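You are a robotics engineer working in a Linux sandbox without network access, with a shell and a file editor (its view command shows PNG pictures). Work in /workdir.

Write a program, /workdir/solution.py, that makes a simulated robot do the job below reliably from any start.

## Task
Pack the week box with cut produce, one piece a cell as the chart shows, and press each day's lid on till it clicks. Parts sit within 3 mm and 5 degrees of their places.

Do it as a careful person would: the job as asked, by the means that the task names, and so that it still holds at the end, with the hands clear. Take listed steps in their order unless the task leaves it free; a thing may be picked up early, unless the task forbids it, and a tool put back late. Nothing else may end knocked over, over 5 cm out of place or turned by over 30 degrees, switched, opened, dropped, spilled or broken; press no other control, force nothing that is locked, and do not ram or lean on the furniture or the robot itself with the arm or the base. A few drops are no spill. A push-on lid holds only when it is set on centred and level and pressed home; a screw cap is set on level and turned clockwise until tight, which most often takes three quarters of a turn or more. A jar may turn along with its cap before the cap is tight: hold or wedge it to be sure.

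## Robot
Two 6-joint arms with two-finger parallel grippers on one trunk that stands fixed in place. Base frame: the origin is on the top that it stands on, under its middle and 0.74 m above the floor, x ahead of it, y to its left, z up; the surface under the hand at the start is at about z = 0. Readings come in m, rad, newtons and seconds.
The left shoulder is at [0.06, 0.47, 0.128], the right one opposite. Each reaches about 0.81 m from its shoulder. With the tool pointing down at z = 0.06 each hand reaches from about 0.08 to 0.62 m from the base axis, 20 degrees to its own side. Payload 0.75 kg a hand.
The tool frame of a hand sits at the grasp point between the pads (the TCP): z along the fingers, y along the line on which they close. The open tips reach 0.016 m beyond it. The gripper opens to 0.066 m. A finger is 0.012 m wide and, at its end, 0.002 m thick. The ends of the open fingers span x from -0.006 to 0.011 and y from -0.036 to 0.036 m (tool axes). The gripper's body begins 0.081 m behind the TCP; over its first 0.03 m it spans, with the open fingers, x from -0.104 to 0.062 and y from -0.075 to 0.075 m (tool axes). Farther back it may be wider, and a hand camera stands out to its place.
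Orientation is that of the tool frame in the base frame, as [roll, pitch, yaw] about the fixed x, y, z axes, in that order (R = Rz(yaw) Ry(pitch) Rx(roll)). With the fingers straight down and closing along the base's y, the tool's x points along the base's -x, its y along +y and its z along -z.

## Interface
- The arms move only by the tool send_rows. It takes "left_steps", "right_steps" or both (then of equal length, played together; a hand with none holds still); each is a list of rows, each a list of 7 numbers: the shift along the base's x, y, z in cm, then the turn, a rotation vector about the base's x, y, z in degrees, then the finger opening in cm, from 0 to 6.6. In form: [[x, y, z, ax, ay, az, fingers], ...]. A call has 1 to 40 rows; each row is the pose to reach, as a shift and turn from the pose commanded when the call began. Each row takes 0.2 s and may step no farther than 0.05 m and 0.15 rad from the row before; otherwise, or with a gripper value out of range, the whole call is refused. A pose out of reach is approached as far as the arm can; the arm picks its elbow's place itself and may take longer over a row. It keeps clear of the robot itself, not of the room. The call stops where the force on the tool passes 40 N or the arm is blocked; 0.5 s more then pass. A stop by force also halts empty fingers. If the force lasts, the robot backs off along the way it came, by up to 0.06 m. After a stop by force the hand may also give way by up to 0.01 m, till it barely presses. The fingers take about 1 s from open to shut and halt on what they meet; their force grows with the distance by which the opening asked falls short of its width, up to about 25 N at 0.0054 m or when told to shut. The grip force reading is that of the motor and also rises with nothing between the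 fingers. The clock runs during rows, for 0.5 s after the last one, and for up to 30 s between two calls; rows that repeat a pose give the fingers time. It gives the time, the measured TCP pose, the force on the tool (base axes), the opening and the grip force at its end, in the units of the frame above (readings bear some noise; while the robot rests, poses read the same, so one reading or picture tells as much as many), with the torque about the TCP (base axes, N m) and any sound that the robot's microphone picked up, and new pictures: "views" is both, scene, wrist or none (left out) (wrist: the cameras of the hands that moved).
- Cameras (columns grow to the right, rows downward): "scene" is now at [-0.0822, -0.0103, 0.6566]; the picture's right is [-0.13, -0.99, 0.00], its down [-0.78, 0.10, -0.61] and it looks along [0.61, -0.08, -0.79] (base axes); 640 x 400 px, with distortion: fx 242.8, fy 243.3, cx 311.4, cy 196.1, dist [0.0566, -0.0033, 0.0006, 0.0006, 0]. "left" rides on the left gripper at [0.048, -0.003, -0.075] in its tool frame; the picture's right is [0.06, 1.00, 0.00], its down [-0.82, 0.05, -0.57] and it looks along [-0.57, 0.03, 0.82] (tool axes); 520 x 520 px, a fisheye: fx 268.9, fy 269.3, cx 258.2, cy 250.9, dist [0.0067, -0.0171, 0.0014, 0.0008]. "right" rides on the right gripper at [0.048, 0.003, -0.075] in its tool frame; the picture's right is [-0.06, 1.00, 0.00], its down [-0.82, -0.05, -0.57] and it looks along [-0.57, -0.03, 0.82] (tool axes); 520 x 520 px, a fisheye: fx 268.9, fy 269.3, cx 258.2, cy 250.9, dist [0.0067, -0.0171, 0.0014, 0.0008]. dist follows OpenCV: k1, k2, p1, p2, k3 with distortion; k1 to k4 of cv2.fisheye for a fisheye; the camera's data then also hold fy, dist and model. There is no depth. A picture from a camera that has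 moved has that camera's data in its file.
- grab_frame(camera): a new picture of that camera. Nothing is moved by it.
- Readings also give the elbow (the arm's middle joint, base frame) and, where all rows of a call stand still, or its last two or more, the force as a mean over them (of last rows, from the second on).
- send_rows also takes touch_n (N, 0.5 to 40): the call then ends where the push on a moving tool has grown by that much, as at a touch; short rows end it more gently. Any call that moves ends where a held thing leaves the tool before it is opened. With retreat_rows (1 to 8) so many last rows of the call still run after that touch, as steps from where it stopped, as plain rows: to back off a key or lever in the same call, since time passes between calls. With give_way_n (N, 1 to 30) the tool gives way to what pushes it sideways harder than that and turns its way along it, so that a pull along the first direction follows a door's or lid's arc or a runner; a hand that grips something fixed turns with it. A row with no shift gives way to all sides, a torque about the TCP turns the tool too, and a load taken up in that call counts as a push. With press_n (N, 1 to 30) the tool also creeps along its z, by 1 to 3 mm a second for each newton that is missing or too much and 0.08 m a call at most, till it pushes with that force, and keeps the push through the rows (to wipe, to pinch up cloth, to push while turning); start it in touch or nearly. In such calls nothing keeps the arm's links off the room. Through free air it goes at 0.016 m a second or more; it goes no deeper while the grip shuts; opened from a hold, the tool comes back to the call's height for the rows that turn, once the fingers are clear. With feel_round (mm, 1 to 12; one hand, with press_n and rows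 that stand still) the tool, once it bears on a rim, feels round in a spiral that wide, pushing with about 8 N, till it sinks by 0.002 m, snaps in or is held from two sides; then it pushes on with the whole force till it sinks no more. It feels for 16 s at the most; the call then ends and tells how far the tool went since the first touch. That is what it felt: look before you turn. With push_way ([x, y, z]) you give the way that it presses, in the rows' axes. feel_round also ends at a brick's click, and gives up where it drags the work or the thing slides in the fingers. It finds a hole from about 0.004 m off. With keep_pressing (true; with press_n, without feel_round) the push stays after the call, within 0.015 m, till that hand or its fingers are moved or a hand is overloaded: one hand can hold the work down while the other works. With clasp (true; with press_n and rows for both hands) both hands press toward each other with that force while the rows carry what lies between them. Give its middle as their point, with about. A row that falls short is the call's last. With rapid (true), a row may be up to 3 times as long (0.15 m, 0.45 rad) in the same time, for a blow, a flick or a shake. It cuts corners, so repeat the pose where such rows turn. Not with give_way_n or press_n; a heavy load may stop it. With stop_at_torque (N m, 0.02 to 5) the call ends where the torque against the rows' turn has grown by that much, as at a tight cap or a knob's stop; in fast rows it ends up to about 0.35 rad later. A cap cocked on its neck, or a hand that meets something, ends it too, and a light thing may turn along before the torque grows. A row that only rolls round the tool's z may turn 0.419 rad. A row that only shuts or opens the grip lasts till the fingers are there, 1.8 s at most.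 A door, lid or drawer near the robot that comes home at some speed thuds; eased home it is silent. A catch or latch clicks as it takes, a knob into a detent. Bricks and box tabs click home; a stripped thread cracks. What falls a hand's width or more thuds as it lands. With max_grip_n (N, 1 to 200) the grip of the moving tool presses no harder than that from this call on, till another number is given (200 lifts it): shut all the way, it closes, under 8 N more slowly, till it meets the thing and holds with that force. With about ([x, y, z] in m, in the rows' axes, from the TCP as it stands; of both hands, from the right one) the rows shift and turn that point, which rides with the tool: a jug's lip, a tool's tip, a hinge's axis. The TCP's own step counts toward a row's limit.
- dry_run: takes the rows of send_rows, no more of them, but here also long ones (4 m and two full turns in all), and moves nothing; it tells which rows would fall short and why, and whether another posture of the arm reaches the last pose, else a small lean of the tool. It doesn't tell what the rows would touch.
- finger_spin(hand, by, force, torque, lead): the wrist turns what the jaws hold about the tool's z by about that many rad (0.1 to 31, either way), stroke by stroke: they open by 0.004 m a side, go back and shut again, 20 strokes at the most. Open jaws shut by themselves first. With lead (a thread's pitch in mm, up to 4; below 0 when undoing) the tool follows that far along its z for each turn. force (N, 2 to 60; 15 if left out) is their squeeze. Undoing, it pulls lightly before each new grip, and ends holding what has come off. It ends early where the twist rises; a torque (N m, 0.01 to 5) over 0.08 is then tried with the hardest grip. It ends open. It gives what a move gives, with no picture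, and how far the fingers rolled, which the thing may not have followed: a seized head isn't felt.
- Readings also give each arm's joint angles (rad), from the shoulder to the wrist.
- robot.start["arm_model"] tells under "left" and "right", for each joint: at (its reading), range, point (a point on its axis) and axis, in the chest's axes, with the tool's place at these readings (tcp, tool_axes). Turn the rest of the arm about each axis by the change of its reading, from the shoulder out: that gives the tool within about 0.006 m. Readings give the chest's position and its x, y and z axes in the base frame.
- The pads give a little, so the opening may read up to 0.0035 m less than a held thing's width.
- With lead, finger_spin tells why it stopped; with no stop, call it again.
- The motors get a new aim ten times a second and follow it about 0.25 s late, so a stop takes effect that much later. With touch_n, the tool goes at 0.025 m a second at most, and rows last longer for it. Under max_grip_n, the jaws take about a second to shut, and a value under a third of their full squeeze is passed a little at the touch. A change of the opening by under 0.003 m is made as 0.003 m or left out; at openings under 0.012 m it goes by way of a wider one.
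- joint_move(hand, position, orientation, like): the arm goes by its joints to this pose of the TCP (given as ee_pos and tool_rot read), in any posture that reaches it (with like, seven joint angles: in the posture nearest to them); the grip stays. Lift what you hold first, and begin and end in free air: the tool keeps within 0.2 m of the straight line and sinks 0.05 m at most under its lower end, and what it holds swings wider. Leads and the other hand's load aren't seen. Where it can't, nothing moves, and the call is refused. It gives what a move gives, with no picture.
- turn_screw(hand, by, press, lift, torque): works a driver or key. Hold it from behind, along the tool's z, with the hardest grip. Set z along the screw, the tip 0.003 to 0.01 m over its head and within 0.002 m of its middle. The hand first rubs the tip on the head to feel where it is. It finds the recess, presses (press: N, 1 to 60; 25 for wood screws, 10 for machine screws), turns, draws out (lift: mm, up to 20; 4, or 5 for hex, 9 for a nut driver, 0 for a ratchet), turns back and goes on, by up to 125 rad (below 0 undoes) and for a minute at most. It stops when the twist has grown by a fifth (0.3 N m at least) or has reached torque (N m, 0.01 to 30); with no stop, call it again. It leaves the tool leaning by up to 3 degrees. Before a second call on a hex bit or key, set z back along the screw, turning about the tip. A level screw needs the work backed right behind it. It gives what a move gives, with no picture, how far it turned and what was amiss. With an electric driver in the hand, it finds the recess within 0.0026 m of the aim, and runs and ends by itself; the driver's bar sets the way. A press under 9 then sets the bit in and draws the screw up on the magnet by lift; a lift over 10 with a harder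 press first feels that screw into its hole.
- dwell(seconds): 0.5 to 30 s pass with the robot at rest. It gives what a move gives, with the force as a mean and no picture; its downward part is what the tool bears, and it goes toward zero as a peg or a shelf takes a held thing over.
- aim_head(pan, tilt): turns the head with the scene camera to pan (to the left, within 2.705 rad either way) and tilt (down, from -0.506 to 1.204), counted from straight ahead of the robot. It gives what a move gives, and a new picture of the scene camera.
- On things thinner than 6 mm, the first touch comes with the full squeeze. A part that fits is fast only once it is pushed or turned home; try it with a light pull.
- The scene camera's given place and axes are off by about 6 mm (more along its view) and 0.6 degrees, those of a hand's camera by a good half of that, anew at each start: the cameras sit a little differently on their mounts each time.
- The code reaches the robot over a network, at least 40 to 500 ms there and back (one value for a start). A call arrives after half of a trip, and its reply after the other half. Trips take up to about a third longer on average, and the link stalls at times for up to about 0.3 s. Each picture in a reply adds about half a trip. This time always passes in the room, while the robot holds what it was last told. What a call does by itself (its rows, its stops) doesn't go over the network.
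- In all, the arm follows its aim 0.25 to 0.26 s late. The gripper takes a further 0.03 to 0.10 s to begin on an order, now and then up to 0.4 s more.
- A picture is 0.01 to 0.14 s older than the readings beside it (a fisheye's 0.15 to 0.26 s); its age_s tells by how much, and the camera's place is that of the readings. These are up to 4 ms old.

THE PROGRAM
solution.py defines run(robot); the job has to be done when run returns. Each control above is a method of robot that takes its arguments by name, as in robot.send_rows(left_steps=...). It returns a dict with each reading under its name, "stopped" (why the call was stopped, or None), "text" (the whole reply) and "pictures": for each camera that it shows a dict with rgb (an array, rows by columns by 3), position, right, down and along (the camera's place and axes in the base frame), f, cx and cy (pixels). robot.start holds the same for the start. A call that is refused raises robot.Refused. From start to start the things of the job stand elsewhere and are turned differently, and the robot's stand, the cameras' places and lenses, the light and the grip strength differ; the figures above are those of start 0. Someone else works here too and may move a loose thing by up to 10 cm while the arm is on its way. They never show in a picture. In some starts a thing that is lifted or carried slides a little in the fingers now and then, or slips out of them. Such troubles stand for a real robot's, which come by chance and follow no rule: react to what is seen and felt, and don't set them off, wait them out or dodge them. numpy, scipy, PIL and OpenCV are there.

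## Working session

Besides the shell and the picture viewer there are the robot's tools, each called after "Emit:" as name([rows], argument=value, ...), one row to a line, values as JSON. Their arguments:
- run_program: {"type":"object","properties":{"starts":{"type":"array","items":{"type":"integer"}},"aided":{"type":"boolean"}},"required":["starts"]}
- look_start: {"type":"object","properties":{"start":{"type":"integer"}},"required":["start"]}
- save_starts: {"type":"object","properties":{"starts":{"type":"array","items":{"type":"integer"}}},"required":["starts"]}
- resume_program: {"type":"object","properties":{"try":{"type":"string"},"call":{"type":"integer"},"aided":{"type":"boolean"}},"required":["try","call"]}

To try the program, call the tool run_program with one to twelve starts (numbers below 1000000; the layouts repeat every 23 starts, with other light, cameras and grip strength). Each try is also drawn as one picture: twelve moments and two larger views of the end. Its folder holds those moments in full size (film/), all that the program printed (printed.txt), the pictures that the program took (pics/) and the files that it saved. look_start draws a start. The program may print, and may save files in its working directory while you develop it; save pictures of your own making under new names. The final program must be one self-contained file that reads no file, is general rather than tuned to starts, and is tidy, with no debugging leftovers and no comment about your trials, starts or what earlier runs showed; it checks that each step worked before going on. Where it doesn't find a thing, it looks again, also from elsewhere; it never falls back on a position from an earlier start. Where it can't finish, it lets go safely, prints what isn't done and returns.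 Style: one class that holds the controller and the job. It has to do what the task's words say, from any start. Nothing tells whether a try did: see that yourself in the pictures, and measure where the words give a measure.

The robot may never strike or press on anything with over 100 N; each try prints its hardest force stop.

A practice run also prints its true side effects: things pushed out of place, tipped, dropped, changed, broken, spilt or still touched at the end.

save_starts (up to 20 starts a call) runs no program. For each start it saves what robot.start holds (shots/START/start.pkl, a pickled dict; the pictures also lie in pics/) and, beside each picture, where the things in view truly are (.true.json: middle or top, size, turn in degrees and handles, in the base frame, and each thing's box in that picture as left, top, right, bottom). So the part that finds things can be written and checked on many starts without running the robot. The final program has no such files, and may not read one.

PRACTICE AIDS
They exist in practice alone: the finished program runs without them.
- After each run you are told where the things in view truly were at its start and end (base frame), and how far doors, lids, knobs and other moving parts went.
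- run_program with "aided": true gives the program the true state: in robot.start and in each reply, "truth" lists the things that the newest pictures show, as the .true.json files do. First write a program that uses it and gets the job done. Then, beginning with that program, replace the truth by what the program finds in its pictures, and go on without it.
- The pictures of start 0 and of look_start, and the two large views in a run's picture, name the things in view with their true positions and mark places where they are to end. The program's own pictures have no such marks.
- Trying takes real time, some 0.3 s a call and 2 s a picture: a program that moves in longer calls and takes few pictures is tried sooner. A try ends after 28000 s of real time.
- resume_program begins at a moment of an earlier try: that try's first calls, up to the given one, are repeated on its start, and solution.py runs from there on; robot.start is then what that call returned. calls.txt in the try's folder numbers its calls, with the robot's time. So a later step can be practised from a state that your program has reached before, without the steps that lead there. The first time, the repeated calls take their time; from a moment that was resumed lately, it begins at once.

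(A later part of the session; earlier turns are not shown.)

```bash
cd /workdir && ls && wc -l src/*.py && cat src/c_robot.py
```

```text
base_explore.py
bayes.npy
bm.sh
bm_band_0.pkl
bm_band_1.pkl
bm_bayes_0.pkl
bm_bayes_1.pkl
bm_new_0.pkl
bm_new_1.pkl
bm_old_0.pkl
bm_old_1.pkl
build.py
cam.py
ck.py
col0.pkl
col1.pkl
colX.npy
dbg.py
ds.py
e1.py
e10.py
e11.py
e12.py
e2.py
e3.py
e4.py
e5.py
e6.py
e7.py
e8.py
e9.py
ed.py
fit0.py
kin.py
lg.py
lq.sh
m_band.py
m_bayes.py
mont.py
p1.py
p2.py
p3.py
p4.py
pics
res1.pkl
rp.py
runs
shots
solution.py
src
src_v1
start0
t1.py
t10.py
t11.py
t12.py
t13.py
t14.py
t15.py
t16.py
t17.py
t18.py
t19.py
t2.py
t20.py
t21.py
t22.py
t23.py
t24.py
t24b.py
t25.py
t26.py
t26b.py
t27.py
t28.py
t29.py
t3.py
t30.py
t31.py
t32.py
t33.py
t34.py
t35.py
t4.py
t40.py
t41.py
t42.py
t43.py
t44.py
t45.py
t46.py
t47.py
t48.py
t49.py
t5.py
t50.py
t51.py
t52.py
t53.py
t54.py
t55.py
t56.py
t57.py
t58.py
t59.py
t6.py
t60.py
t61.py
t62.py
t63.py
t64.py
t65.py
t7.py
t8.py
t9.py
v
  414 src/a_head.py
   43 src/b_consts.py
  175 src/b_pieces.py
  134 src/b_things.py
  291 src/c_robot.py
   46 src/d_box.py
  183 src/e_look.py
  121 src/f_plan.py
  153 src/g_pack.py
  214 src/h_lids.py
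    4 src/z_run.py
 1778 total

class WeekBoxJob:
    """Controls the robot and does the job."""

    def __init__(self, robot):
        self.robot = robot
        self.reading = robot.start
        self.arms = {hand: self.make_arm(hand) for hand in HANDS}
        # What is being calibrated: per arm six joint offsets and the camera's mount, then the box's x, y, yaw.
        self.state = np.zeros(27)
        self.doubt = np.diag(np.r_[ARM_DOUBT, ARM_DOUBT, BOX_DOUBT] ** 2)
        self.chart = {}         # (day, row): kind of piece
        self.packed = set()     # (day, row)
        self.closed = set()     # days
        self.pieces = []        # the pieces outside the box, as last seen
        self.tray = self.card = None        # the poses of the tray and of the chart
        self.lids = {}          # day: the lid's pose, as last seen
        self.right_edge = -0.57     # how far to the right the table is known to be free of walls
        self.clicked = False    # whether the lid in the fingers has been heard to go home
        self.lost_at = None     # the place near which a missing thing is sought first
        self.phantoms = []      # places where a piece seemed to be and wasn't
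        self.failed = []        # the hand's poses of grasps that went wrong

    # ------------------------------------------------------------ arms

    def make_arm(self, hand):
        start = self.robot.start
        model = start["arm_model"][hand]
        chest = pose(orthonormal(start["chest axes"]), start["chest position"])
        axes = np.array(model["axis"])[JOINTS] @ chest[:3, :3].T
        arm = SimpleNamespace(
            axes=axes / np.linalg.norm(axes, axis=1, keepdims=True),
            points=apply(chest, np.array(model["point"])[JOINTS]),
            zero=np.array(model["at"])[JOINTS], limits=np.array(model["range"])[JOINTS],
            home=chest @ pose(orthonormal(model["tool_axes"]), model["tcp"]) @ pose(position=FINGERTIP),
            bias=SERVO_BIAS.copy(), slack=SERVO_SLACK.copy(), opening=FULL_OPENING, load=None,
            was_stopped=False, white=np.ones(3, np.float32), first=12 * HANDS.index(hand))
        arm.camera = inverse(self.read_pose(hand)) @ make_view(start["pictures"][hand]).frame
        arm.command = self.command_for(arm, self.read_angles(hand, arm))
        return arm

    def read_pose(self, hand):
        rotation = Rotation.from_euler("xyz", self.reading[hand + "_tool_rot"]).as_matrix()
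        return pose(rotation, self.reading[hand + "_ee_pos"]) @ pose(position=FINGERTIP)

    def read_angles(self, hand, arm=None):
        rounded = np.array(self.reading[hand + "_joint angles"])[JOINTS]
        angles = backward(arm or self.arms[hand], self.read_pose(hand), rounded)
        return rounded if angles is None or np.abs(angles - rounded).max() > 0.01 else angles

    def offsets(self, hand):
        return self.state[self.arms[hand].first:][:6]

    def where(self, hand):
        """The hand's true pose."""
        return forward(self.arms[hand], self.read_angles(hand) + self.offsets(hand))[0]

    def width(self, hand):
        return self.reading[hand + "_grip_width"]

    @staticmethod
    def command_for(arm, angles):
        """The pose to command for the tool so that the motors rest at these angles."""
        reach = np.linalg.norm(forward(arm, angles)[0][:2, 3] - arm.points[1, :2])
        sag = np.array([0, SHOULDER_SAG * (reach - 0.41), 0, 0, 0, 0])
        return forward(arm, angles + arm.bias + sag)[0] @ pose(position=-FINGERTIP)

    def posture(self, hand, goal, margin=0.018):
        """The joint angles for this pose, or None where it is out of easy reach."""
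        arm = self.arms[hand]
        wrist = apply(goal @ inverse(arm.home), arm.points[4])
        out = wrist - arm.points[1]
        stretch = np.linalg.norm(np.diff(arm.points[[1, 2, 4]], axis=0), axis=1).sum()
        if np.linalg.norm(out) > stretch - margin:
            return None
        if any(point[2] < BASE_HEIGHT and self.bearing(hand, point)[1] < BASE_RADIUS for point in apply(goal, KNUCKLES)):
            return None
        was = arm.points[4] - arm.points[1]
        swing = wrap(np.arctan2(out[1], out[0]) - np.arctan2(was[1], was[0]))
        seed = arm.zero.copy()
        seed[0] += swing * arm.axes[0, 2]
        seed[5] = wrap(seed[5] + (yaw_of(goal) - yaw_of(arm.home) - swing) * np.sign(arm.axes[5, 2]))
        angles = backward(arm, goal, seed)
        if angles is None or (angles < arm.limits[:, 0] + 0.2).any() or (angles > arm.limits[:, 1] - 0.2).any():
            return None
        return angles

    def call(self, control, **arguments):
        """Uses one of the robot's controls, and listens for a lid's click."""
        try:
            reply = control(**arguments)
        except self.robot.Refused as refusal:
            raise Setback(f"a call was refused: {refusal}") from None
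        self.clicked |= any(sound in str(reply.get("heard")) for sound in ("snap", "click"))
        return reply

    def send(self, hand, commands, **options):
        """Plays commanded tool poses, one a row. False if a touch has ended them."""
        arm = self.arms[hand]
        commands = [each for ends in zip([arm.command] + commands, commands) for each in waypoints(*ends, 0.048, 0.14)]
        for first in range(0, len(commands), 40):
            steps = [difference(command, arm.command) for command in commands[first:first + 40]]
            rows = [np.r_[100 * step[3:], np.degrees(step[:3]), 100 * arm.opening].tolist() for step in steps]
            before = self.read_pose(hand)
            self.reading = self.call(self.robot.send_rows, **{hand + "_steps": rows}, **options)
            stopped = self.reading["stopped"]
            if stopped:
                arm.was_stopped = True
                if "as much as was asked" in stopped:
                    arm.command = shifted(arm.command, *difference(self.read_pose(hand), before)[3:])
                    return False
                arm.command = self.read_pose(hand) @ pose(position=-FINGERTIP)
                raise Setback(stopped.split(";")[0])
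            if "out of reach" in self.reading["text"]:
                arm.command, arm.was_stopped = self.command_for(arm, self.read_angles(hand)), True
                raise Setback(f"the {hand} hand fell short of its aim")
            arm.command = commands[first + len(rows) - 1]
        return True

    def move(self, hand, *goals, step=0.03, opening=None, free=True, **options):
        """Goes through these poses in straight lines, taking up each joint's slack on the way.

        Where it ends in free air, the miss improves the next command. False if a touch has ended it."""
        arm, offsets = self.arms[hand], self.offsets(hand)
        if opening is not None:
            arm.opening = min(opening, FULL_OPENING)
        angles, start = self.read_angles(hand), self.where(hand)
        direction, commands = np.zeros(6), []
        for goal in goals:
            way = waypoints(start, goal, step, 0.085)
            for waypoint in way:
                reached = backward(arm, waypoint, angles + offsets)
                if reached is None:
                    raise Setback(f"the {hand} hand can't reach {goal[:3, 3].round(3)}")
                change = reached - offsets - angles
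                direction = np.where(np.abs(change) > rad(0.08) / len(way), np.sign(change), direction)
                angles = reached - offsets
                commands.append(self.command_for(arm, angles + arm.slack * direction))
            start = goal
        commands += [commands[-1], commands[-1], self.command_for(arm, angles)]
        arrived = self.send(hand, commands, **options)
        if free and arm.was_stopped:        # a stop leaves the commanded pose only roughly known
            arm.command, arm.was_stopped = shifted(arm.command, *difference(self.where(hand), goals[-1])[3:]), False
        elif free:
            miss = np.clip(angles - self.read_angles(hand), -rad(1), rad(1)) * np.abs(direction)
            arm.bias = np.clip(arm.bias + 0.5 * miss, SERVO_BIAS - rad(2.5), SERVO_BIAS + rad(2.5))
            arm.slack = np.clip(arm.slack + 0.08 * miss * direction, 0.3 * SERVO_SLACK, 2 * SERVO_SLACK)
        return arrived

    def lower(self, hand, goal):
        """Goes gently down to a pose, or until something is in the way. Gives the height that is left.

        The joints' friction can feel like a touch, so it goes on for as long as it gets anywhere."""
        left = np.inf
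        for _ in range(5):
            arrived = self.move(hand, goal, step=0.006, free=False, touch_n=TOUCH)
            before, left = left, self.where(hand)[2, 3] - goal[2, 3]
            if arrived or left < 0.004 or left > before - 0.002:
                break
        return left

    def settle(self, hand, goal, within=0.0015, tries=5):
        """Corrects the hand's place until it is that near the goal."""
        for _ in range(tries):
            error = difference(goal, self.where(hand))
            if np.linalg.norm(error[3:] * [1, 1, 0.6]) < within and np.linalg.norm(error[:3]) < within / 0.13:
                return
            self.move(hand, goal)
        if np.linalg.norm(difference(goal, self.where(hand))[3:]) > 0.006:
            raise Setback(f"the {hand} hand doesn't get to its place")

    def travel(self, hand, *goals, height=TRAVEL_HEIGHT, **options):
        """Rises to this height if lower, goes over the goals, and comes down on the last one."""
        arm, start = self.arms[hand], self.where(hand)
        way = [drawn_back(each, height) if each[2, 3] < height - 0.003 else each for each in (start, *goals)]
        angles = self.posture(hand, way[1], margin=0)
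        if angles is not None:      # the wrist turns the way that its range allows
            halfway = forward(arm, (angles + self.read_angles(hand) + self.offsets(hand)) / 2)[0]
            if abs(angles[5] - self.read_angles(hand)[5]) > 1.5:
                way.insert(1, pose(halfway[:3, :3], (way[0][:3, 3] + way[1][:3, 3]) / 2))
        self.move(hand, *[each for each in way if each is not start and each is not goals[-1]], goals[-1], **options)

    def park(self, hand):
        goal = hand_pose(PARKING[hand], 0)
        if distance(self.where(hand), goal) > 0.02:
            self.travel(hand, goal, step=0.04, opening=FULL_OPENING)

    def make_way_for(self, hand):
        self.park(HANDS[1 - HANDS.index(hand)])

    def bearing(self, hand, place):
        """The direction and distance of a place from the hand's shoulder."""
        x, y = place[:2] - self.arms[hand].points[0, :2]
        return np.arctan2(y, x), np.hypot(x, y)

    def within_reach(self, hand, goal):
        """This pose, brought as far towards easy reach as need be."""
        direction, reach = self.bearing(hand, goal[:3, 3])
        for shift in np.linspace(0, 0.35 - reach, 40):
            nearer = shifted(goal, shift * np.cos(direction), shift * np.sin(direction))
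            if self.posture(hand, nearer) is not None:
                break
        return nearer

    def set_fingers(self, hand, opening, rows=6, **options):
        arm = self.arms[hand]
        arm.opening = min(opening, FULL_OPENING)
        self.send(hand, [arm.command] * rows, **options)

    def let_go(self, hand, opening):
        self.arms[hand].load = None
        self.set_fingers(hand, opening, rows=5)

    def rise(self, hand, height=TRAVEL_HEIGHT):
        """Draws the fingers straight up out of what they are in, then back along themselves."""
        clear = shifted(self.where(hand), z=0.025)
        if clear[2, 3] < height + 0.02:
            self.move(hand, clear, drawn_back(clear, max(height, clear[2, 3])), step=0.015)

    def free_hands(self):
        for hand in HANDS:
            if self.arms[hand].opening == 0:
                self.let_go(hand, self.width(hand) + 0.008)
            self.rise(hand)

    # ------------------------------------------------------------ calibration

    @property
    def box(self):
        return flat(*self.state[24:])

    def hand_view(self, hand):
        """A new picture of the hand's camera at its calibrated pose, with fingers and load masked."""
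        arm = self.arms[hand]
        mount = arm.camera @ twist(self.state[arm.first + 6:])
        view = make_view(self.call(self.robot.grab_frame, camera=hand)["pictures"][hand], self.where(hand) @ mount)
        view.hand, view.mount, view.white = hand, mount, arm.white
        depths = np.linspace(0, 0.075, 12)
        for side in (-1, 1):
            far, near = finger_lines(self.width(hand), side, depths)
            for k in range(len(depths) - 1):
                hide(view, apply(inverse(mount), np.vstack([far[k:k + 2], near[k:k + 2]])))
        view.open_mask = view.mask.copy()
        if arm.load is not None:
            hide(view, apply(inverse(mount), arm.load))
        return view

    def fit_box(self, view, spans, guess=None, moved=False):
        """Refines the calibration and the box's place from a view. Gives the fit without keeping it."""
        arm, angles = self.arms[view.hand], self.read_angles(view.hand)
        own = np.r_[arm.first:arm.first + 12, 24:27]
        state, doubt = self.state.copy(), self.doubt.copy()
        doubt[own, own] += np.r_[ARM_DRIFT, BOX_DRIFT] ** 2
        if moved:
            state[24:] = guess[12:15]
            doubt[24:, :] = doubt[:, 24:] = 0
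            doubt[24:, 24:] = np.diag(BOX_DOUBT ** 2)
        mean, covariance = np.r_[state[own], np.zeros(6)], block_diag(doubt[np.ix_(own, own)], np.diag(PICTURE_DOUBT ** 2))

        def camera(values):
            return forward(arm, angles + values[:6])[0] @ twist(values[15:]) @ arm.camera @ twist(values[6:12])

        parts = [(view.log.min(2), view.mask, box_edges(self.closed))]
        if self.closed:
            parts.append((view.chroma, view.mask, np.concatenate([lid_edges(day_y(day), BOX_TOP - LID_PLUG) for day in self.closed])))
        values, posterior, support = align(view, parts, lambda at: [inverse(camera(at)) @ flat(*at[12:15])] * len(parts),
                                           mean, covariance, spans, guess)
        state, doubt = updated(state, doubt, own, values[:15], posterior[:15, :15])
        on_edge, in_view = np.sum(support, axis=0)
        return SimpleNamespace(
            values=values, frame=camera(values), parts=parts, in_view=in_view, share=on_edge / max(in_view, 1),
            surprise=(values - mean) @ np.linalg.solve(covariance, values - mean), state=state, doubt=doubt)

    def keep_fit(self, view, fit):
        self.state, self.doubt, view.frame = fit.state, fit.doubt, fit.frame

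    def fit_fingers(self, hand, views):
        """Finds where the camera sits on the hand from the open fingers' outline in these views."""
        arm, view = self.arms[hand], views[0]
        image = np.mean([each.log.max(2) for each in views], axis=0)
        model = finger_edges(self.width(hand))
        own = np.arange(arm.first + 6, arm.first + 12)
        mean, covariance = self.state[own], self.doubt[np.ix_(own, own)]
        hand_frame = inverse(arm.camera @ twist(mean))
        shifts = np.mgrid[-8:8.1:0.8, -8:8.1:0.8, -14:14.1:2].reshape(3, -1, 1).transpose(1, 2, 0) / 1000
        light, dark = (sample(image, lens(view, apply(hand_frame, model[:, 0] + side * model[:, 2]) - shifts))
                       for side in (-0.0007, 0.0007))
        guess = mean + np.r_[0, 0, 0, shifts[np.argmax(np.minimum(light - dark, 0.4).sum(1)), 0]]
        values, posterior, _ = align(view, [(image, view.lens_mask, model)], lambda at: [inverse(arm.camera @ twist(at))],
                                     mean, covariance, (3, 2, 2, 1.5), guess)
        self.state, self.doubt = updated(self.state, self.doubt, own, values, posterior)
```

```bash
cd /workdir && cat src/g_pack.py src/b_consts.py
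```

```text
    # ------------------------------------------------------------ packing

    def pick(self, grasp):
        """Takes a piece and lifts it to the height at which it is carried."""
        hand, goal, piece = grasp.hand, grasp.goal, grasp.piece
        floor = piece.frame[2, 3]
        above = drawn_back(goal, floor + piece.shape.size[2] + 0.008)
        self.travel(hand, above, height=floor + LOOK_HEIGHT - 0.005, opening=grasp.opening)
        self.settle(hand, above)
        self.forget(piece)
        if self.presence(hand, piece) < 0.25:
            self.dismiss(piece)
            raise Setback(f"the {piece.kind} isn't under the fingers")
        self.failed.append(goal)
        for again in range(2):
            if piece.shape.grip_height:
                self.lower(hand, goal)
            else:       # to be held well, it has to be taken at the very bottom
                self.lower(hand, at_height(goal, floor - 0.004 - 0.002 * again))
                self.move(hand, at_height(goal, self.where(hand)[2, 3] + 0.0005), free=False)
            if self.where(hand)[2, 3] > goal[2, 3] + 0.008:
                raise Setback(f"the fingers didn't get down round the {piece.kind}")
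            self.set_fingers(hand, 0, rows=8, max_grip_n=PRODUCE_GRIP)
            width = self.width(hand)
            if 0.015 < width < grasp.opening - 0.002 and (grasp.width is None or abs(width - grasp.width) < 0.006):
                break
            self.set_fingers(hand, grasp.opening)
            if width < 0.005:
                self.dismiss(piece)
            if again or piece.shape.grip_height or width < 0.015:
                raise Setback(f"the grip on the {piece.kind} is {1000 * width:.0f} mm wide")
        grasp.held, grasp.hang = width, self.where(hand)[2, 3] - floor
        self.arms[hand].load = apply(inverse(self.where(hand)) @ piece.frame, piece.shape.points * 1.15)
        self.rise(hand, max(CARRY_HEIGHT, floor + 0.03) + grasp.hang)
        self.check_load(grasp)
        self.failed.pop()

    def presence(self, hand, piece):
        return refine_piece(self.hand_view(hand), piece).score

    def holds(self, grasp):
        return self.arms[grasp.hand].load is not None and self.width(grasp.hand) > grasp.held - 0.008

    def check_load(self, grasp):
        if not self.holds(grasp):
            raise Setback(f"the {grasp.piece.kind} has left the fingers")

    def put_in_cell(self, cell, grasp, inner):
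        """Carries the piece along its row, over the cells that are full, and lets it down into its own."""
        hand, height = grasp.hand, CARRY_HEIGHT + grasp.hang
        way = [at_height(self.cell_frame(cell) @ inner, height)]
        if apply(inverse(self.box), self.where(hand)[:3, 3])[1] > BOX_OUTLINE[3] and cell[0] > 0:
            way.insert(0, self.within_reach(hand, at_height(self.cell_frame((0, cell[1])) @ inner, height)))
        self.travel(hand, *way, height=height)
        for _ in range(4):
            self.check_load(grasp)
            seen = self.check_box(hand).shows_box
            goal = self.cell_frame(cell) @ inner
            if seen and distance(goal, self.where(hand)) < 0.008:
                break
            self.move(hand, at_height(goal, height) if seen else self.within_reach(hand, shifted(self.where(hand), z=0.03)))
        else:
            raise Setback("the box isn't seen under the hand")
        self.settle(hand, at_height(goal, height - 0.01))
        if self.lower(hand, goal) > 0.008:
            raise Setback(f"the {grasp.piece.kind} doesn't go into its cell")
        self.check_load(grasp)
        self.let_go(hand, self.width(hand) + 0.006)
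        self.move(hand, at_height(goal, TRAVEL_HEIGHT), step=0.015)
        self.check_cell(hand, cell)

    def check_cell(self, hand, cell):
        """Counts a cell as packed once its piece is seen in it."""
        self.set_fingers(hand, FULL_OPENING, rows=4)
        if not self.shows_packed(self.check_box(hand), cell):
            middle = self.cell_frame(cell)[:3, 3]
            heading = self.bearing(hand, middle)[0]
            self.overlook(hand, middle + 0.03 * np.array([np.cos(heading), np.sin(heading), 0]), heading, 0.11)
            if not self.shows_packed(self.check_box(hand), cell):
                raise Setback(f"the {self.chart[cell]} isn't seen in its cell")
        self.packed.add(cell)

    def put_down(self, grasp, spot):
        hand, piece, goal = grasp.hand, grasp.piece, at_height(spot, self.floor_at(spot[:3, 3]) + grasp.hang)
        self.travel(hand, at_height(goal, CARRY_HEIGHT + grasp.hang), height=CARRY_HEIGHT + grasp.hang)
        self.check_load(grasp)
        self.move(hand, shifted(goal, z=0.055))
        if self.lower(hand, shifted(goal, z=-0.001)) > 0.012:
            self.pieces = []        # what is known of the tray is wrong
            raise Setback(f"something lies where the {piece.kind} was to be set down")
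        self.check_load(grasp)
        self.let_go(hand, grasp.opening)
        piece.frame = at_height(spot @ inverse(grasp.goal) @ piece.frame, self.floor_at(spot[:3, 3]))
        self.pieces.append(piece)
        self.rise(hand)

    def next_plan(self, cell):
        """The plan for a cell. Pieces near the right arm go first, which clears the spots that both arms reach."""
        best = None
        for piece in sorted((each for each in self.pieces if each.kind == self.chart[cell]),
                            key=lambda each: self.bearing("right", each.frame[:3, 3])[1]):
            plan = self.plan(cell, piece)
            if plan and (best is None or plan.cost < best.cost - 4):
                best = plan
            if best and best.cost < RELAY_COST + 4:
                break
        return best

    def advance(self, cell, plan):
        """Brings a piece one step nearer its cell."""
        for _ in range(3):
            hand, piece = plan.grasp.hand, plan.grasp.piece
            seen = self.look_at_piece(plan.grasp)
            if seen is None:
                self.dismiss(piece)
                self.failed.append(plan.grasp.goal)
                raise Setback(f"the {piece.kind} isn't where it was")
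            self.forget(piece)
            self.pieces.append(seen)
            plan = self.plan(cell, seen, [hand])
            if plan is None:
                raise Setback(f"the {hand} hand can't take the {piece.kind} as it lies")
            if distance(seen.frame, piece.frame) < 0.01:
                break
        else:
            self.dismiss(seen)
            raise Setback(f"the {piece.kind} is seen at a new place each time")
        self.pick(plan.grasp)
        try:
            if plan.spot is None:
                self.put_in_cell(cell, plan.grasp, plan.inner)
            else:
                self.put_down(plan.grasp, plan.spot)
        except Setback:
            self.lost_at = self.where(hand)[:3, 3]
            if self.holds(plan.grasp):
                self.rise(hand, CARRY_HEIGHT + plan.grasp.hang)
                self.put_down(plan.grasp, plan.grasp.goal)
            raise

    def pack_next(self):
        """Works on the first empty cell for which there is a plan."""
        if self.missing():
            self.search_pieces()
        for cell in self.chart:
            plan = cell not in self.packed and self.next_plan(cell)
            if plan:
                return self.advance(cell, plan)
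        if self.pieces:
            kind = self.pieces[0].kind
            self.dismiss(self.pieces[0])
            raise Setback(f"neither hand can take the {kind} as it lies")

CALIBRATION_POSES = {   # x, y, z, heading, tilt in the box's frame
    "right": [(0, 0, 0.22, 0, 10), (0, 0.03, 0.14, -60, 0), (0, -0.08, 0.12, 0, 0), (0.03, 0, 0.15, 50, -5),
              (0, 0.02, 0.20, 90, 15), (-0.04, 0.11, 0.11, 90, 10)],
    "left": [(0, 0.15, 0.20, -90, 25), (0, 0.16, 0.12, -90, 10), (-0.04, 0.15, 0.15, -30, 5),
             (-0.04, 0.14, 0.13, -130, 10), (0, 0.22, 0.11, -90, 25)]}

# The produce's colours, from shade to glare. For each of these levels of green: the least and the most by
# which red exceeds green, the same for green over blue (in hundredths of a log), and how usual that level is.
GREEN_LEVELS = (40, 110, 200, 238)
PRODUCE_COLOURS = {
    "apple": ((32, 72, 0, 50, 0.9), (26, 62, 8, 50, 1), (0, 28, 0, 42, 0.9), (-3, 6, -14, 28, 0.55)),
    "carrot": ((33, 66, 18, 92, 0.9), (34, 60, 32, 96, 1), (6, 30, 16, 60, 1), (-2, 8, -8, 40, 0.35)),
    "cucumber": ((-18, -3, 20, 43, 0.3), (-17, -3, 20, 43, 0.9), (-10, -1, 8, 35, 1), (-5, 2, -14, 26, 0.85)),
    "kale": ((-55, -8, 5, 85, 1), (-50, -6, 2, 80, 1), (-40, -6, 2, 70, 0.6), (-30, -6, 2, 50, 0)),
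    "pineapple": ((9, 32, 44, 112, 0.6), (8, 31, 42, 115, 1), (0, 17, 35, 108, 1), (-2, 6, 2, 85, 0.8)),
    "apple flesh": ((8, 22, 38, 57, 0.9), (8, 20, 38, 56, 1), (5, 15, 30, 48, 1), (-2, 5, -10, 28, 0.55)),
    "carrot end": ((33, 66, 18, 92, 0.9), (30, 60, 32, 96, 1), (4, 30, 15, 60, 1), (-2, 8, -10, 45, 0.7))}
COLOURS = list(PRODUCE_COLOURS)
KINDS = COLOURS[:5]
DIRECTIONS, BORDER = 12, 120        # of the feature maps
TRAY_FLOOR = 0.004
TRAY_OUTLINE, TRAY_FLAT, TRAY_RIM = (-0.176, 0.176, -0.127, 0.127), (-0.156, 0.156, -0.107, 0.107), 0.02

# The chart. Its frame lies at the middle of the card's foot, x up the card and y towards Monday.
CHART_LEAN = rad(28)
CHART_COLUMNS = 0.126 - 0.0715 * np.arange(len(DAYS))
CHART_HEADING = (0.019, 0.051, -0.034, 0.034)
CHART_ROWS = np.array([0.0865, 0.158, 0.230])

PARKING = {"left": (0.24, 0.38, 0.23), "right": (0.24, -0.42, 0.23)}
TRAVEL_HEIGHT = 0.10                # of empty fingertips
CARRY_HEIGHT = BOX_TOP + 0.018      # of a carried piece's underside
TILTS = rad([0, 6, 12, 18, 24, -10, -20])
PRODUCE_GRIP, LID_GRIP = 15, 25      # newtons
TOUCH = 15                          # newtons; the tray is thin
TABLE, TERRAIN_STEP = (0.0, 0.8, -0.7, 0.6), 0.002
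RELAY_COST, HOPELESS = 6, 40        # costs of plans
LOOK_HEIGHT = 0.08                  # of the fingertips, above what a piece lies on
LID_OPENING = 0.03
LID_CARRY = 0.097                   # the height of a carried lid's underside
LID_PUSH = 30                       # newtons
LID_NUDGES = ((0, 0), (0, 0), (0.002, 0), (-0.002, 0), (0, 0.002), (0, -0.002))
```

```bash
cd /workdir && cat src/e_look.py src/f_plan.py src/d_box.py
```

```text
    # ------------------------------------------------------------ looking

    def head_views(self):
        """Pictures of the head's camera, from one direction after another."""
        yield make_view(self.call(self.robot.grab_frame, camera="scene")["pictures"]["scene"])
        for pan, tilt in ((-0.2, 0.85), (-0.6, 0.9), (0.3, 0.9)):
            self.reading = self.call(self.robot.aim_head, pan=pan, tilt=tilt)
            yield make_view(self.reading["pictures"]["scene"])

    def find_things(self):
        """Finds the box, the tray, the chart and the lids roughly. Gives the view that shows the chart."""
        for hand in HANDS:
            self.park(hand)
        found = {}
        for view in self.head_views():
            for day in set(range(len(DAYS))) - self.lids.keys():
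                score, lid = scan_for_lid(view, day, flat(0.4, -0.25, 0), (0.3, 0.4), rad(np.arange(0, 180, 6)))
                if score > 0.15:
                    self.note_lid(day, lid)
            scans = {"box": (scan_for_box, 0.45, flat(0.33, -0.05, 0), (0.2, 0.35), rad(np.arange(-30, 31, 3))),
                     "tray": (scan_for_tray, 0.6, flat(0.33, 0.05, 0), (0.2, 0.35)),
                     "chart": (scan_for_chart, 0.55, flat(0.56, -0.1, 0), (0.15, 0.25), rad(np.arange(-20, 21, 5)))}
            for name in scans.keys() - found.keys():
                scan_for, least, *arguments = scans[name]
                score, frame = scan_for(view, *arguments)
                if score > least:
                    found[name] = frame, view
            if len(found) == len(scans):
                box, self.tray, self.card = (found[name][0] for name in scans)
                self.state[24:] = *box[:2, 3], yaw_of(box)
                return found["chart"][1]
        raise GiveUp("not found: " + ", ".join(scans.keys() - found.keys()))

    def read_chart(self, head_view):
        """Reads the chart with the head's camera and the right hand's, until no cell is in doubt."""
        matches = read_icons(head_view, self.card)
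        evidence = matches * (matches.max(2, keepdims=True) > 0.55)
        for k, (back, aside) in enumerate(((0.25, -0.02), (0.24, 0.07), (0.22, -0.1), (0.18, 0.1), (0.18, -0.03))):
            self.travel("right", self.within_reach("right", self.card_foot @ hand_pose((-back, aside, 0.2), 0, rad(10))))
            view = self.check_box("right")
            score, card = scan_for_chart(view, self.card_foot, (0.04, 0.04), rad(np.arange(-10, 11, 2.5)))
            if score > 0.55:
                self.card, matches = card, read_icons(view, card)
                evidence += matches * (matches.max(2, keepdims=True) > 0.55)
            ranked = np.sort(evidence, axis=2)
            if (ranked[..., -1] - ranked[..., -2]).min() > (0.3 if k < 2 else 0.15):
                self.chart = {cell: KINDS[evidence[cell].argmax()] for cell in np.ndindex(evidence.shape[:2])}
                return
        raise GiveUp("the chart can't be read")

    @property
    def card_foot(self):
        return flat(*self.card[:2, 3], np.arctan2(-self.card[0, 1], self.card[1, 1]))

    def check_tray(self, view, reach=0.12):
        """Follows the tray's rim in this view."""
        tray, share = fit_tray(view, self.tray)
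        if share < 0.75 and reach:
            tray, share = fit_tray(view, scan_for_tray(view, self.tray, (reach, reach))[1])
        if share > 0.75:
            self.tray = tray

    def floor_at(self, places):
        """The height at which a piece would rest at these places."""
        on_tray, on_box = (inside(apply(inverse(frame), places), outline)
                           for frame, outline in ((self.tray, TRAY_OUTLINE), (self.box, BOX_OUTLINE)))
        return np.where(on_box, BOX_TOP - 0.02, np.where(on_tray, TRAY_FLOOR, 0.0))

    def places_near(self, centre, reach):
        """A grid of places round this one where a piece could lie."""
        places = plane_points((-reach, reach, -reach, reach), 0.04).reshape(-1, 3)
        places = places[np.linalg.norm(places, axis=1) < reach + 0.01] + centre * [1, 1, 0]
        places[:, 2] = self.floor_at(places)
        return places[~inside(apply(inverse(self.card_foot), places), (-0.02, 1, -0.22, 0.22))]

    def wanted(self, kind):
        """How many pieces of this kind are still to be packed."""
        return sum(own == kind for cell, own in self.chart.items() if cell not in self.packed)

    def missing(self):
        return [kind for kind in KINDS if sum(piece.kind == kind for piece in self.pieces) < self.wanted(kind)]

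    def remember(self, found):
        """Adds these pieces to those known, keeping the clearest of each kind, as many as are wanted."""
        ranked = distinct(self.pieces + found)
        self.pieces = [piece for kind in KINDS for piece in [each for each in ranked if each.kind == kind][:self.wanted(kind)]]

    def forget(self, piece):
        self.pieces = [other for other in self.pieces if other is not piece]
        self.lost_at = piece.frame[:3, 3]

    def dismiss(self, piece):
        """Forgets a piece that seems to have been a mistake."""
        self.forget(piece)
        self.phantoms.append(piece.frame[:3, 3])

    def overlook(self, hand, centre, heading, height):
        """Brings a hand to where its camera shows the surroundings of a place."""
        self.make_way_for(hand)
        place = centre[0], max(centre[1], self.right_edge + 0.1), height
        self.travel(hand, self.within_reach(hand, hand_pose(place, heading)), opening=FULL_OPENING)

    def survey_tray(self):
        for heading in rad([-90, 0]):
            self.overlook("left", self.tray[:3, 3], heading, 0.24)
            view = self.check_box("left")
            self.check_tray(view)
            places = apply(self.tray, plane_points((-0.14, 0.14, -0.08, 0.08), 0.04, TRAY_FLOOR).reshape(-1, 3))
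            found = find_pieces(view, places, [shape for shape in SHAPES if shape.usual])
            self.remember([piece for piece in found if piece.score > 0.45
                           and inside(apply(inverse(self.tray), piece.frame[:3, 3]), TRAY_FLAT, -0.012)])
        self.lost_at = self.tray[:3, 3]

    def search_round(self, bounds):
        """Places to look from: the one where a thing was lost, then a grid over bounds in the box's frame, the nearest first."""
        grid = apply(self.box, plane_points(bounds, 0.15).reshape(-1, 3))
        return [self.lost_at] + sorted(grid, key=lambda place: np.linalg.norm(place - self.lost_at))

    def search_pieces(self):
        """Looks for the pieces that are missing, until they are found."""
        for turned in rad([0, 50]):
            for centre in self.search_round((-0.15, 0.15, -0.15, 0.45)):
                hand = min(HANDS, key=lambda each: self.bearing(each, centre)[1])
                self.overlook(hand, centre, self.bearing(hand, centre)[0] + turned, 0.16)
                view = self.check_box(hand)
                self.check_tray(view)
                for cell, kind in self.chart.items():
                    if cell not in self.packed and kind in self.missing() and self.shows_packed(view, cell):
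                        self.packed.add(cell)
                shapes = [shape for shape in SHAPES if shape.usual or shape.kind in self.missing()]
                for piece in find_pieces(view, self.places_near(centre, 0.12), shapes):
                    self.weigh_up(view, piece)
                if not self.missing():
                    return
            self.phantoms = []
        raise GiveUp("not found: " + ", ".join(self.missing()))

    def weigh_up(self, view, piece):
        """Takes a match for a known piece, or for a missing one if a second look from nearby bears that out."""
        for other in self.pieces:
            if other.kind == piece.kind and distance(other.frame, piece.frame) < 0.025:
                if piece.score > 0.6:
                    other.shape, other.frame = piece.shape, piece.frame
                return
        if piece.kind in self.missing() and piece.score > self.least_score(view, piece):
            grasps = [grasp for hand in HANDS for grasp in self.grasps(hand, piece) if grasp.cost < HOPELESS]
            seen = grasps and self.look_at_piece(min(grasps, key=lambda grasp: grasp.cost))
            if seen and seen.score > 0.42 and distance(seen.frame, piece.frame) < 0.012:
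                self.pieces.append(seen)
            else:
                self.phantoms.append(piece.frame[:3, 3])

    def least_score(self, view, piece):
        """How clear a match has to be at its place. Packed pieces, labels and lids can pass for loose pieces."""
        place, eye = apply(piece.frame, [0, 0, piece.shape.size[2] / 2]), view.frame[:3, 3]
        if any(self.chart[cell] == piece.kind and distance(self.cell_frame(cell), piece.frame) < 0.04 for cell in self.packed):
            return np.inf
        sight = apply(inverse(self.box), np.linspace(place, eye, 60))
        among_cells = inside(sight[0], BOX_CELLS)
        if (not among_cells and (inside(sight, BOX_OUTLINE) & (sight[:, 2] < BOX_TOP + 0.02)).any()
                or any(inside(apply(inverse(lid), place), LID_OUTLINE, 0.012) for lid in self.lids.values())
                or any(np.linalg.norm(place[:2] - other[:2]) < 0.02 for other in self.phantoms)):
            return 0.72
        return 0.4 if self.floor_at(place) == TRAY_FLOOR else 0.48

    def shows_packed(self, view, cell):
        """Whether this view shows the right kind of piece on the floor of a cell."""
        floor = apply(self.cell_frame(cell), [0, 0, CELL_FLOOR])
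        return (view.shows_box and distance(view.frame, pose(position=floor)) < 0.1 and in_view(view, floor)[0]
                and best_piece(view, shapes_of(self.chart[cell]), floor, 0.012).score > 0.4)

    def look_at_piece(self, grasp):
        """Brings the hand above a grasp and looks at its piece. Gives it as it lies now, or None."""
        hand, piece, place = grasp.hand, grasp.piece, grasp.piece.frame[:3, 3]
        self.make_way_for(hand)
        self.travel(hand, drawn_back(grasp.goal, place[2] + LOOK_HEIGHT), opening=FULL_OPENING)
        view = self.check_box(hand)
        self.check_tray(view, reach=0)
        seen = best_piece(view, shapes_of(piece.kind), place, 0.014)
        rival = best_piece(view, [shape for shape in SHAPES if shape.usual and shape.kind != piece.kind], place, 0.014)
        least = 0.33 if distance(seen.frame, piece.frame) < 0.008 else 0.42
        return seen if seen.score > max(least, rival.score - 0.08) else None

    # ------------------------------------------------------------ planning

    def terrain(self, without=None):
        """Two height maps: of the things that may not be touched, and of the tray and the other pieces."""
        firm, loose = np.zeros((2, *plane_points(TABLE, TERRAIN_STEP).shape[:2]), np.float32)

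        def raise_to(heights, points, z):
            cv2.fillConvexPoly(heights, cv2.convexHull(np.int32((points[:, 1::-1] - TABLE[2::-2]) / TERRAIN_STEP + 0.5)), float(z))

        def corners(frame, bounds, margin=0.0):
            return apply(frame, [(x, y, 0) for x in (bounds[0] - margin, bounds[1] + margin)
                                 for y in (bounds[2] - margin, bounds[3] + margin)])

        for share in np.linspace(1, 0, 5):
            raise_to(loose, corners(self.tray, TRAY_FLAT, 0.02 * share), TRAY_FLOOR + (TRAY_RIM - TRAY_FLOOR) * share)
        for piece in self.pieces:
            points = apply(piece.frame, piece.shape.points)
            for level in piece.shape.size[2] * np.array([0, 0.4, 0.7]) * (piece is not without):
                if piece is not without:
                    raise_to(loose, points[piece.shape.points[:, 2] >= level], piece.frame[2, 3] + level + 0.3 * piece.shape.size[2])
        for lid in self.lids.values():
            if lid is not without:
                raise_to(firm, corners(lid, LID_OUTLINE), lid[2, 3] + LID_PLATE)
        raise_to(firm, corners(self.box, BOX_OUTLINE, 0.003), BOX_TOP + 0.004)
        for up in np.arange(0, 0.3, 0.02):
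            points = corners(self.card, (up, 0.3, -0.21, 0.21), 0.008)
            raise_to(firm, points, apply(self.card, [up + 0.02, 0, 0])[2])
        return firm, loose

    def crowding(self, terrain, goal, opening):
        """The cost of how far the gripper, at this pose, would reach into things or beyond the known room."""
        points = apply(goal, gripper_points(opening))
        cells = np.clip(np.int32((points[:, :2] - TABLE[::2]) / TERRAIN_STEP + 0.5), 0, np.array(terrain[0].shape) - 1)
        firm, loose = (np.maximum(heights[tuple(cells.T)] - np.maximum(points[:, 2], 0.006), 0) for heights in terrain)
        return 3000 * firm.max() + 100 * loose.max() + 20 * loose.sum() + 200 * np.clip(self.right_edge - points[:, 1].min(), 0, 0.05)

    def strain(self, hand, goal, heading, tilt, above):
        """The cost of working at a pose and at the one above it; infinite out of reach."""
        roll = abs(wrap(heading - self.bearing(hand, goal[:3, 3])[0]))
        if roll > rad(140) or any(self.posture(hand, each) is None for each in (above, shifted(goal, z=0.025))):
            return np.inf
        return 0.3 * roll ** 2 + (4 if tilt > 0 else 6) * abs(tilt)

    def grasps(self, hand, piece):
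        """The ways in which a hand can take a piece."""
        shape, terrain, found = piece.shape, self.terrain(piece), []
        failed = [goal for goal in self.failed if distance(goal, piece.frame) < 0.02]
        for turned in rad(np.arange(0, 360, 20 if shape.is_round else 90)):
            crosswise = not shape.is_round and abs(np.sin(turned)) > 0.5
            points = apply(flat(0, 0, -turned), shape.points if crosswise else shape.held)
            width = np.ptp(apply(flat(0, 0, -turned), shape.points)[:, 1])
            opening = min(width + (0.011 if shape.kind == "apple" else 0.015), FULL_OPENING)
            for tilt in TILTS:
                heading = yaw_of(piece.frame) + turned
                goal = hand_pose(piece.frame[:3, 3] + [0, 0, shape.grip_height], heading, tilt)
                cost = self.strain(hand, goal, heading, tilt, drawn_back(goal, max(TRAVEL_HEIGHT, goal[2, 3] + 0.05)))
                if cost < np.inf:
                    repeats = sum(abs(wrap(yaw_of(goal) - yaw_of(other), np.pi)) < 0.3 for other in failed)
                    found.append(SimpleNamespace(
                        hand=hand, piece=piece, goal=goal, tilt=tilt, opening=opening, points=points,
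                        width=shape.held_width if shape.usual and not crosswise and len(failed) < 2 else None,
                        cost=cost + 8 * crosswise + 3 * repeats + self.crowding(terrain, goal, opening)))
        return found

    def cell_frame(self, cell):
        day, row = cell
        return self.box @ flat((row - 1) * ROW_PITCH, day_y(day), 0)

    def way_into(self, cell, hand, tilt, points):
        """The cost of the best way to put a piece into a cell, and the hand's last pose in the cell's frame."""
        ways = []
        for heading in rad(np.arange(-180, 180, 45)):
            outline = apply(flat(0, 0, heading), points)[:, :2]
            shift = -0.35 * (outline.min(0) + outline.max(0))
            room = CELL_HALF - np.abs(outline + shift).max()
            depth = depth_in_cell(heading, np.ptp(points[:, 1]), np.abs(shift).max())
            inner = hand_pose((*shift, BOX_TOP - depth), heading, tilt)
            goal = self.cell_frame(cell) @ inner
            cost = self.strain(hand, goal, heading + self.state[26], tilt, at_height(goal, TRAVEL_HEIGHT))
            ways.append((cost + 1000 * max(0.006 - room, 0) + 100 * max(0.012 - depth, 0), inner))
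        return min(ways, key=lambda way: way[0])

    def hand_overs(self, cell, hand, piece):
        """The free spots of the tray from which this hand can pack a piece: cost, place and heading."""
        terrain, found = self.terrain(piece), []
        spots = apply(self.tray, plane_points((-0.12, 0.12, -0.075, 0.075), 0.015, TRAY_FLOOR).reshape(-1, 3))
        spots = [spot for spot in sorted(spots, key=lambda each: self.bearing(hand, each)[1])
                 if all(np.linalg.norm(spot - other.frame[:3, 3]) > 0.054 for other in self.pieces if other is not piece)]
        onward = [self.way_into(cell, hand, tilt, piece.shape.held)[0] for tilt in TILTS]
        for spot in spots[:10]:
            for heading in self.bearing(hand, spot)[0] + rad([-15, 0, 15]):
                for tilt, then in zip(TILTS, onward):
                    goal = hand_pose(spot + [0, 0, piece.shape.grip_height], heading, tilt)
                    nearby = shifted(goal, 0.008 * np.cos(heading), 0.008 * np.sin(heading))
                    cost = then + self.strain(hand, nearby, heading, tilt, drawn_back(nearby, TRAVEL_HEIGHT))
                    if cost < np.inf:
                        found.append((cost + self.crowding(terrain, goal, piece.shape.size[1] + 0.02), spot, heading))
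                        break
        return sorted(found, key=lambda each: each[0])

    def plan(self, cell, piece, hands=HANDS):
        """The best grasp to bring a piece into a cell, or else to a spot for the other hand. None if there is none."""
        plans = []
        for hand in hands:
            grasps = sorted(self.grasps(hand, piece), key=lambda each: each.cost)
            for grasp in grasps:
                if not plans or grasp.cost < min(plan.cost for plan in plans):
                    cost, inner = self.way_into(cell, hand, grasp.tilt, grasp.points)
                    plans.append(SimpleNamespace(cost=grasp.cost + cost, grasp=grasp, inner=inner, spot=None))
            if grasps and min(plan.cost for plan in plans) > RELAY_COST:
                terrain = self.terrain(piece)
                for cost, spot, heading in self.hand_overs(cell, HANDS[1 - HANDS.index(hand)], piece)[:4]:
                    heading = self.bearing(hand, spot)[0] + wrap(heading - self.bearing(hand, spot)[0], np.pi)
                    for grasp in grasps[:4]:
                        goal = hand_pose(spot + [0, 0, piece.shape.grip_height], heading, grasp.tilt)
                        down = self.strain(hand, goal, heading, grasp.tilt, at_height(goal, TRAVEL_HEIGHT))
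                        plans.append(SimpleNamespace(
                            cost=RELAY_COST + grasp.cost + down + self.crowding(terrain, goal, grasp.opening) + cost,
                            grasp=grasp, spot=goal))
        return min((plan for plan in plans if plan.cost < HOPELESS), key=lambda plan: plan.cost, default=None)

    def check_box(self, hand, follow=True):
        """Takes a picture and calibrates by it, following the box if it has moved.

        Gives the view; its shows_box tells whether the box was made out in it."""
        def good(fit):
            return fit.share > 0.5 and fit.surprise < 50 and fit.in_view > (150 if follow else 100)

        def fit_afresh(values, box):
            return self.fit_box(view, (10, 7, 5, 3, 2, 1.5), np.r_[values[:12], box[:2, 3], yaw_of(box), values[15:]], True)

        view = self.hand_view(hand)
        fit = first = self.fit_box(view, (6, 4, 3, 2, 1.5))
        if follow and fit.in_view > 150:
            if not good(fit):
                _, seen = scan_for_box(view, self.box, (0.12, 0.12), rad(np.arange(-30, 31, 3)), self.closed)
                fit = fit_afresh(np.r_[self.state[self.arms[hand].first:][:12], np.zeros(9)], seen)
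            for _ in range(3):      # the cells repeat, so a fit may be a whole cell off
                boxes = [flat(*fit.values[12:15]) @ flat(rows * ROW_PITCH, days * DAY_PITCH, 0)
                         for rows, days in ((0, 0), (1, 0), (-1, 0), (0, 1), (0, -1))]
                scores = [sum(agreement(view, part, inverse(fit.frame) @ box) for part in fit.parts) for box in boxes]
                if max(scores) < scores[0] + 25:
                    break
                fit = fit_afresh(fit.values, boxes[np.argmax(scores)])
        if fit is not first:
            unmoved = self.fit_box(view, (4, 3, 2, 1.5), fit.values)
            if good(unmoved) and unmoved.share > 0.9 * fit.share:
                fit = unmoved
        view.shows_box = good(fit)
        if view.shows_box:
            self.keep_fit(view, fit)
        return view

    def calibrate(self, hand):
        """Shows the empty box to the hand's camera from several sides. Its white gives the camera's colour cast."""
        self.make_way_for(hand)
        views = []
        for x, y, z, heading, tilt in CALIBRATION_POSES[hand]:
            self.move(hand, self.within_reach(hand, self.box @ hand_pose((x, y, z), rad(heading), rad(tilt))))
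            views.append(self.check_box(hand))
        if sum(view.shows_box for view in views) < 3:
            raise Setback(f"the {hand} hand's camera doesn't make out the box")
        self.fit_fingers(hand, views)
        cells = apply(self.box, plane_points((-0.08, 0.08, -0.15, 0.15), 0.01, BOX_TOP).reshape(-1, 3))
        greys = np.float32(np.vstack([sample(view.rgb, project(view, cells))[in_view(view, cells)] for view in views])) + 1
        self.arms[hand].white = np.median(greys / greys[:, 1:2], axis=0)
```

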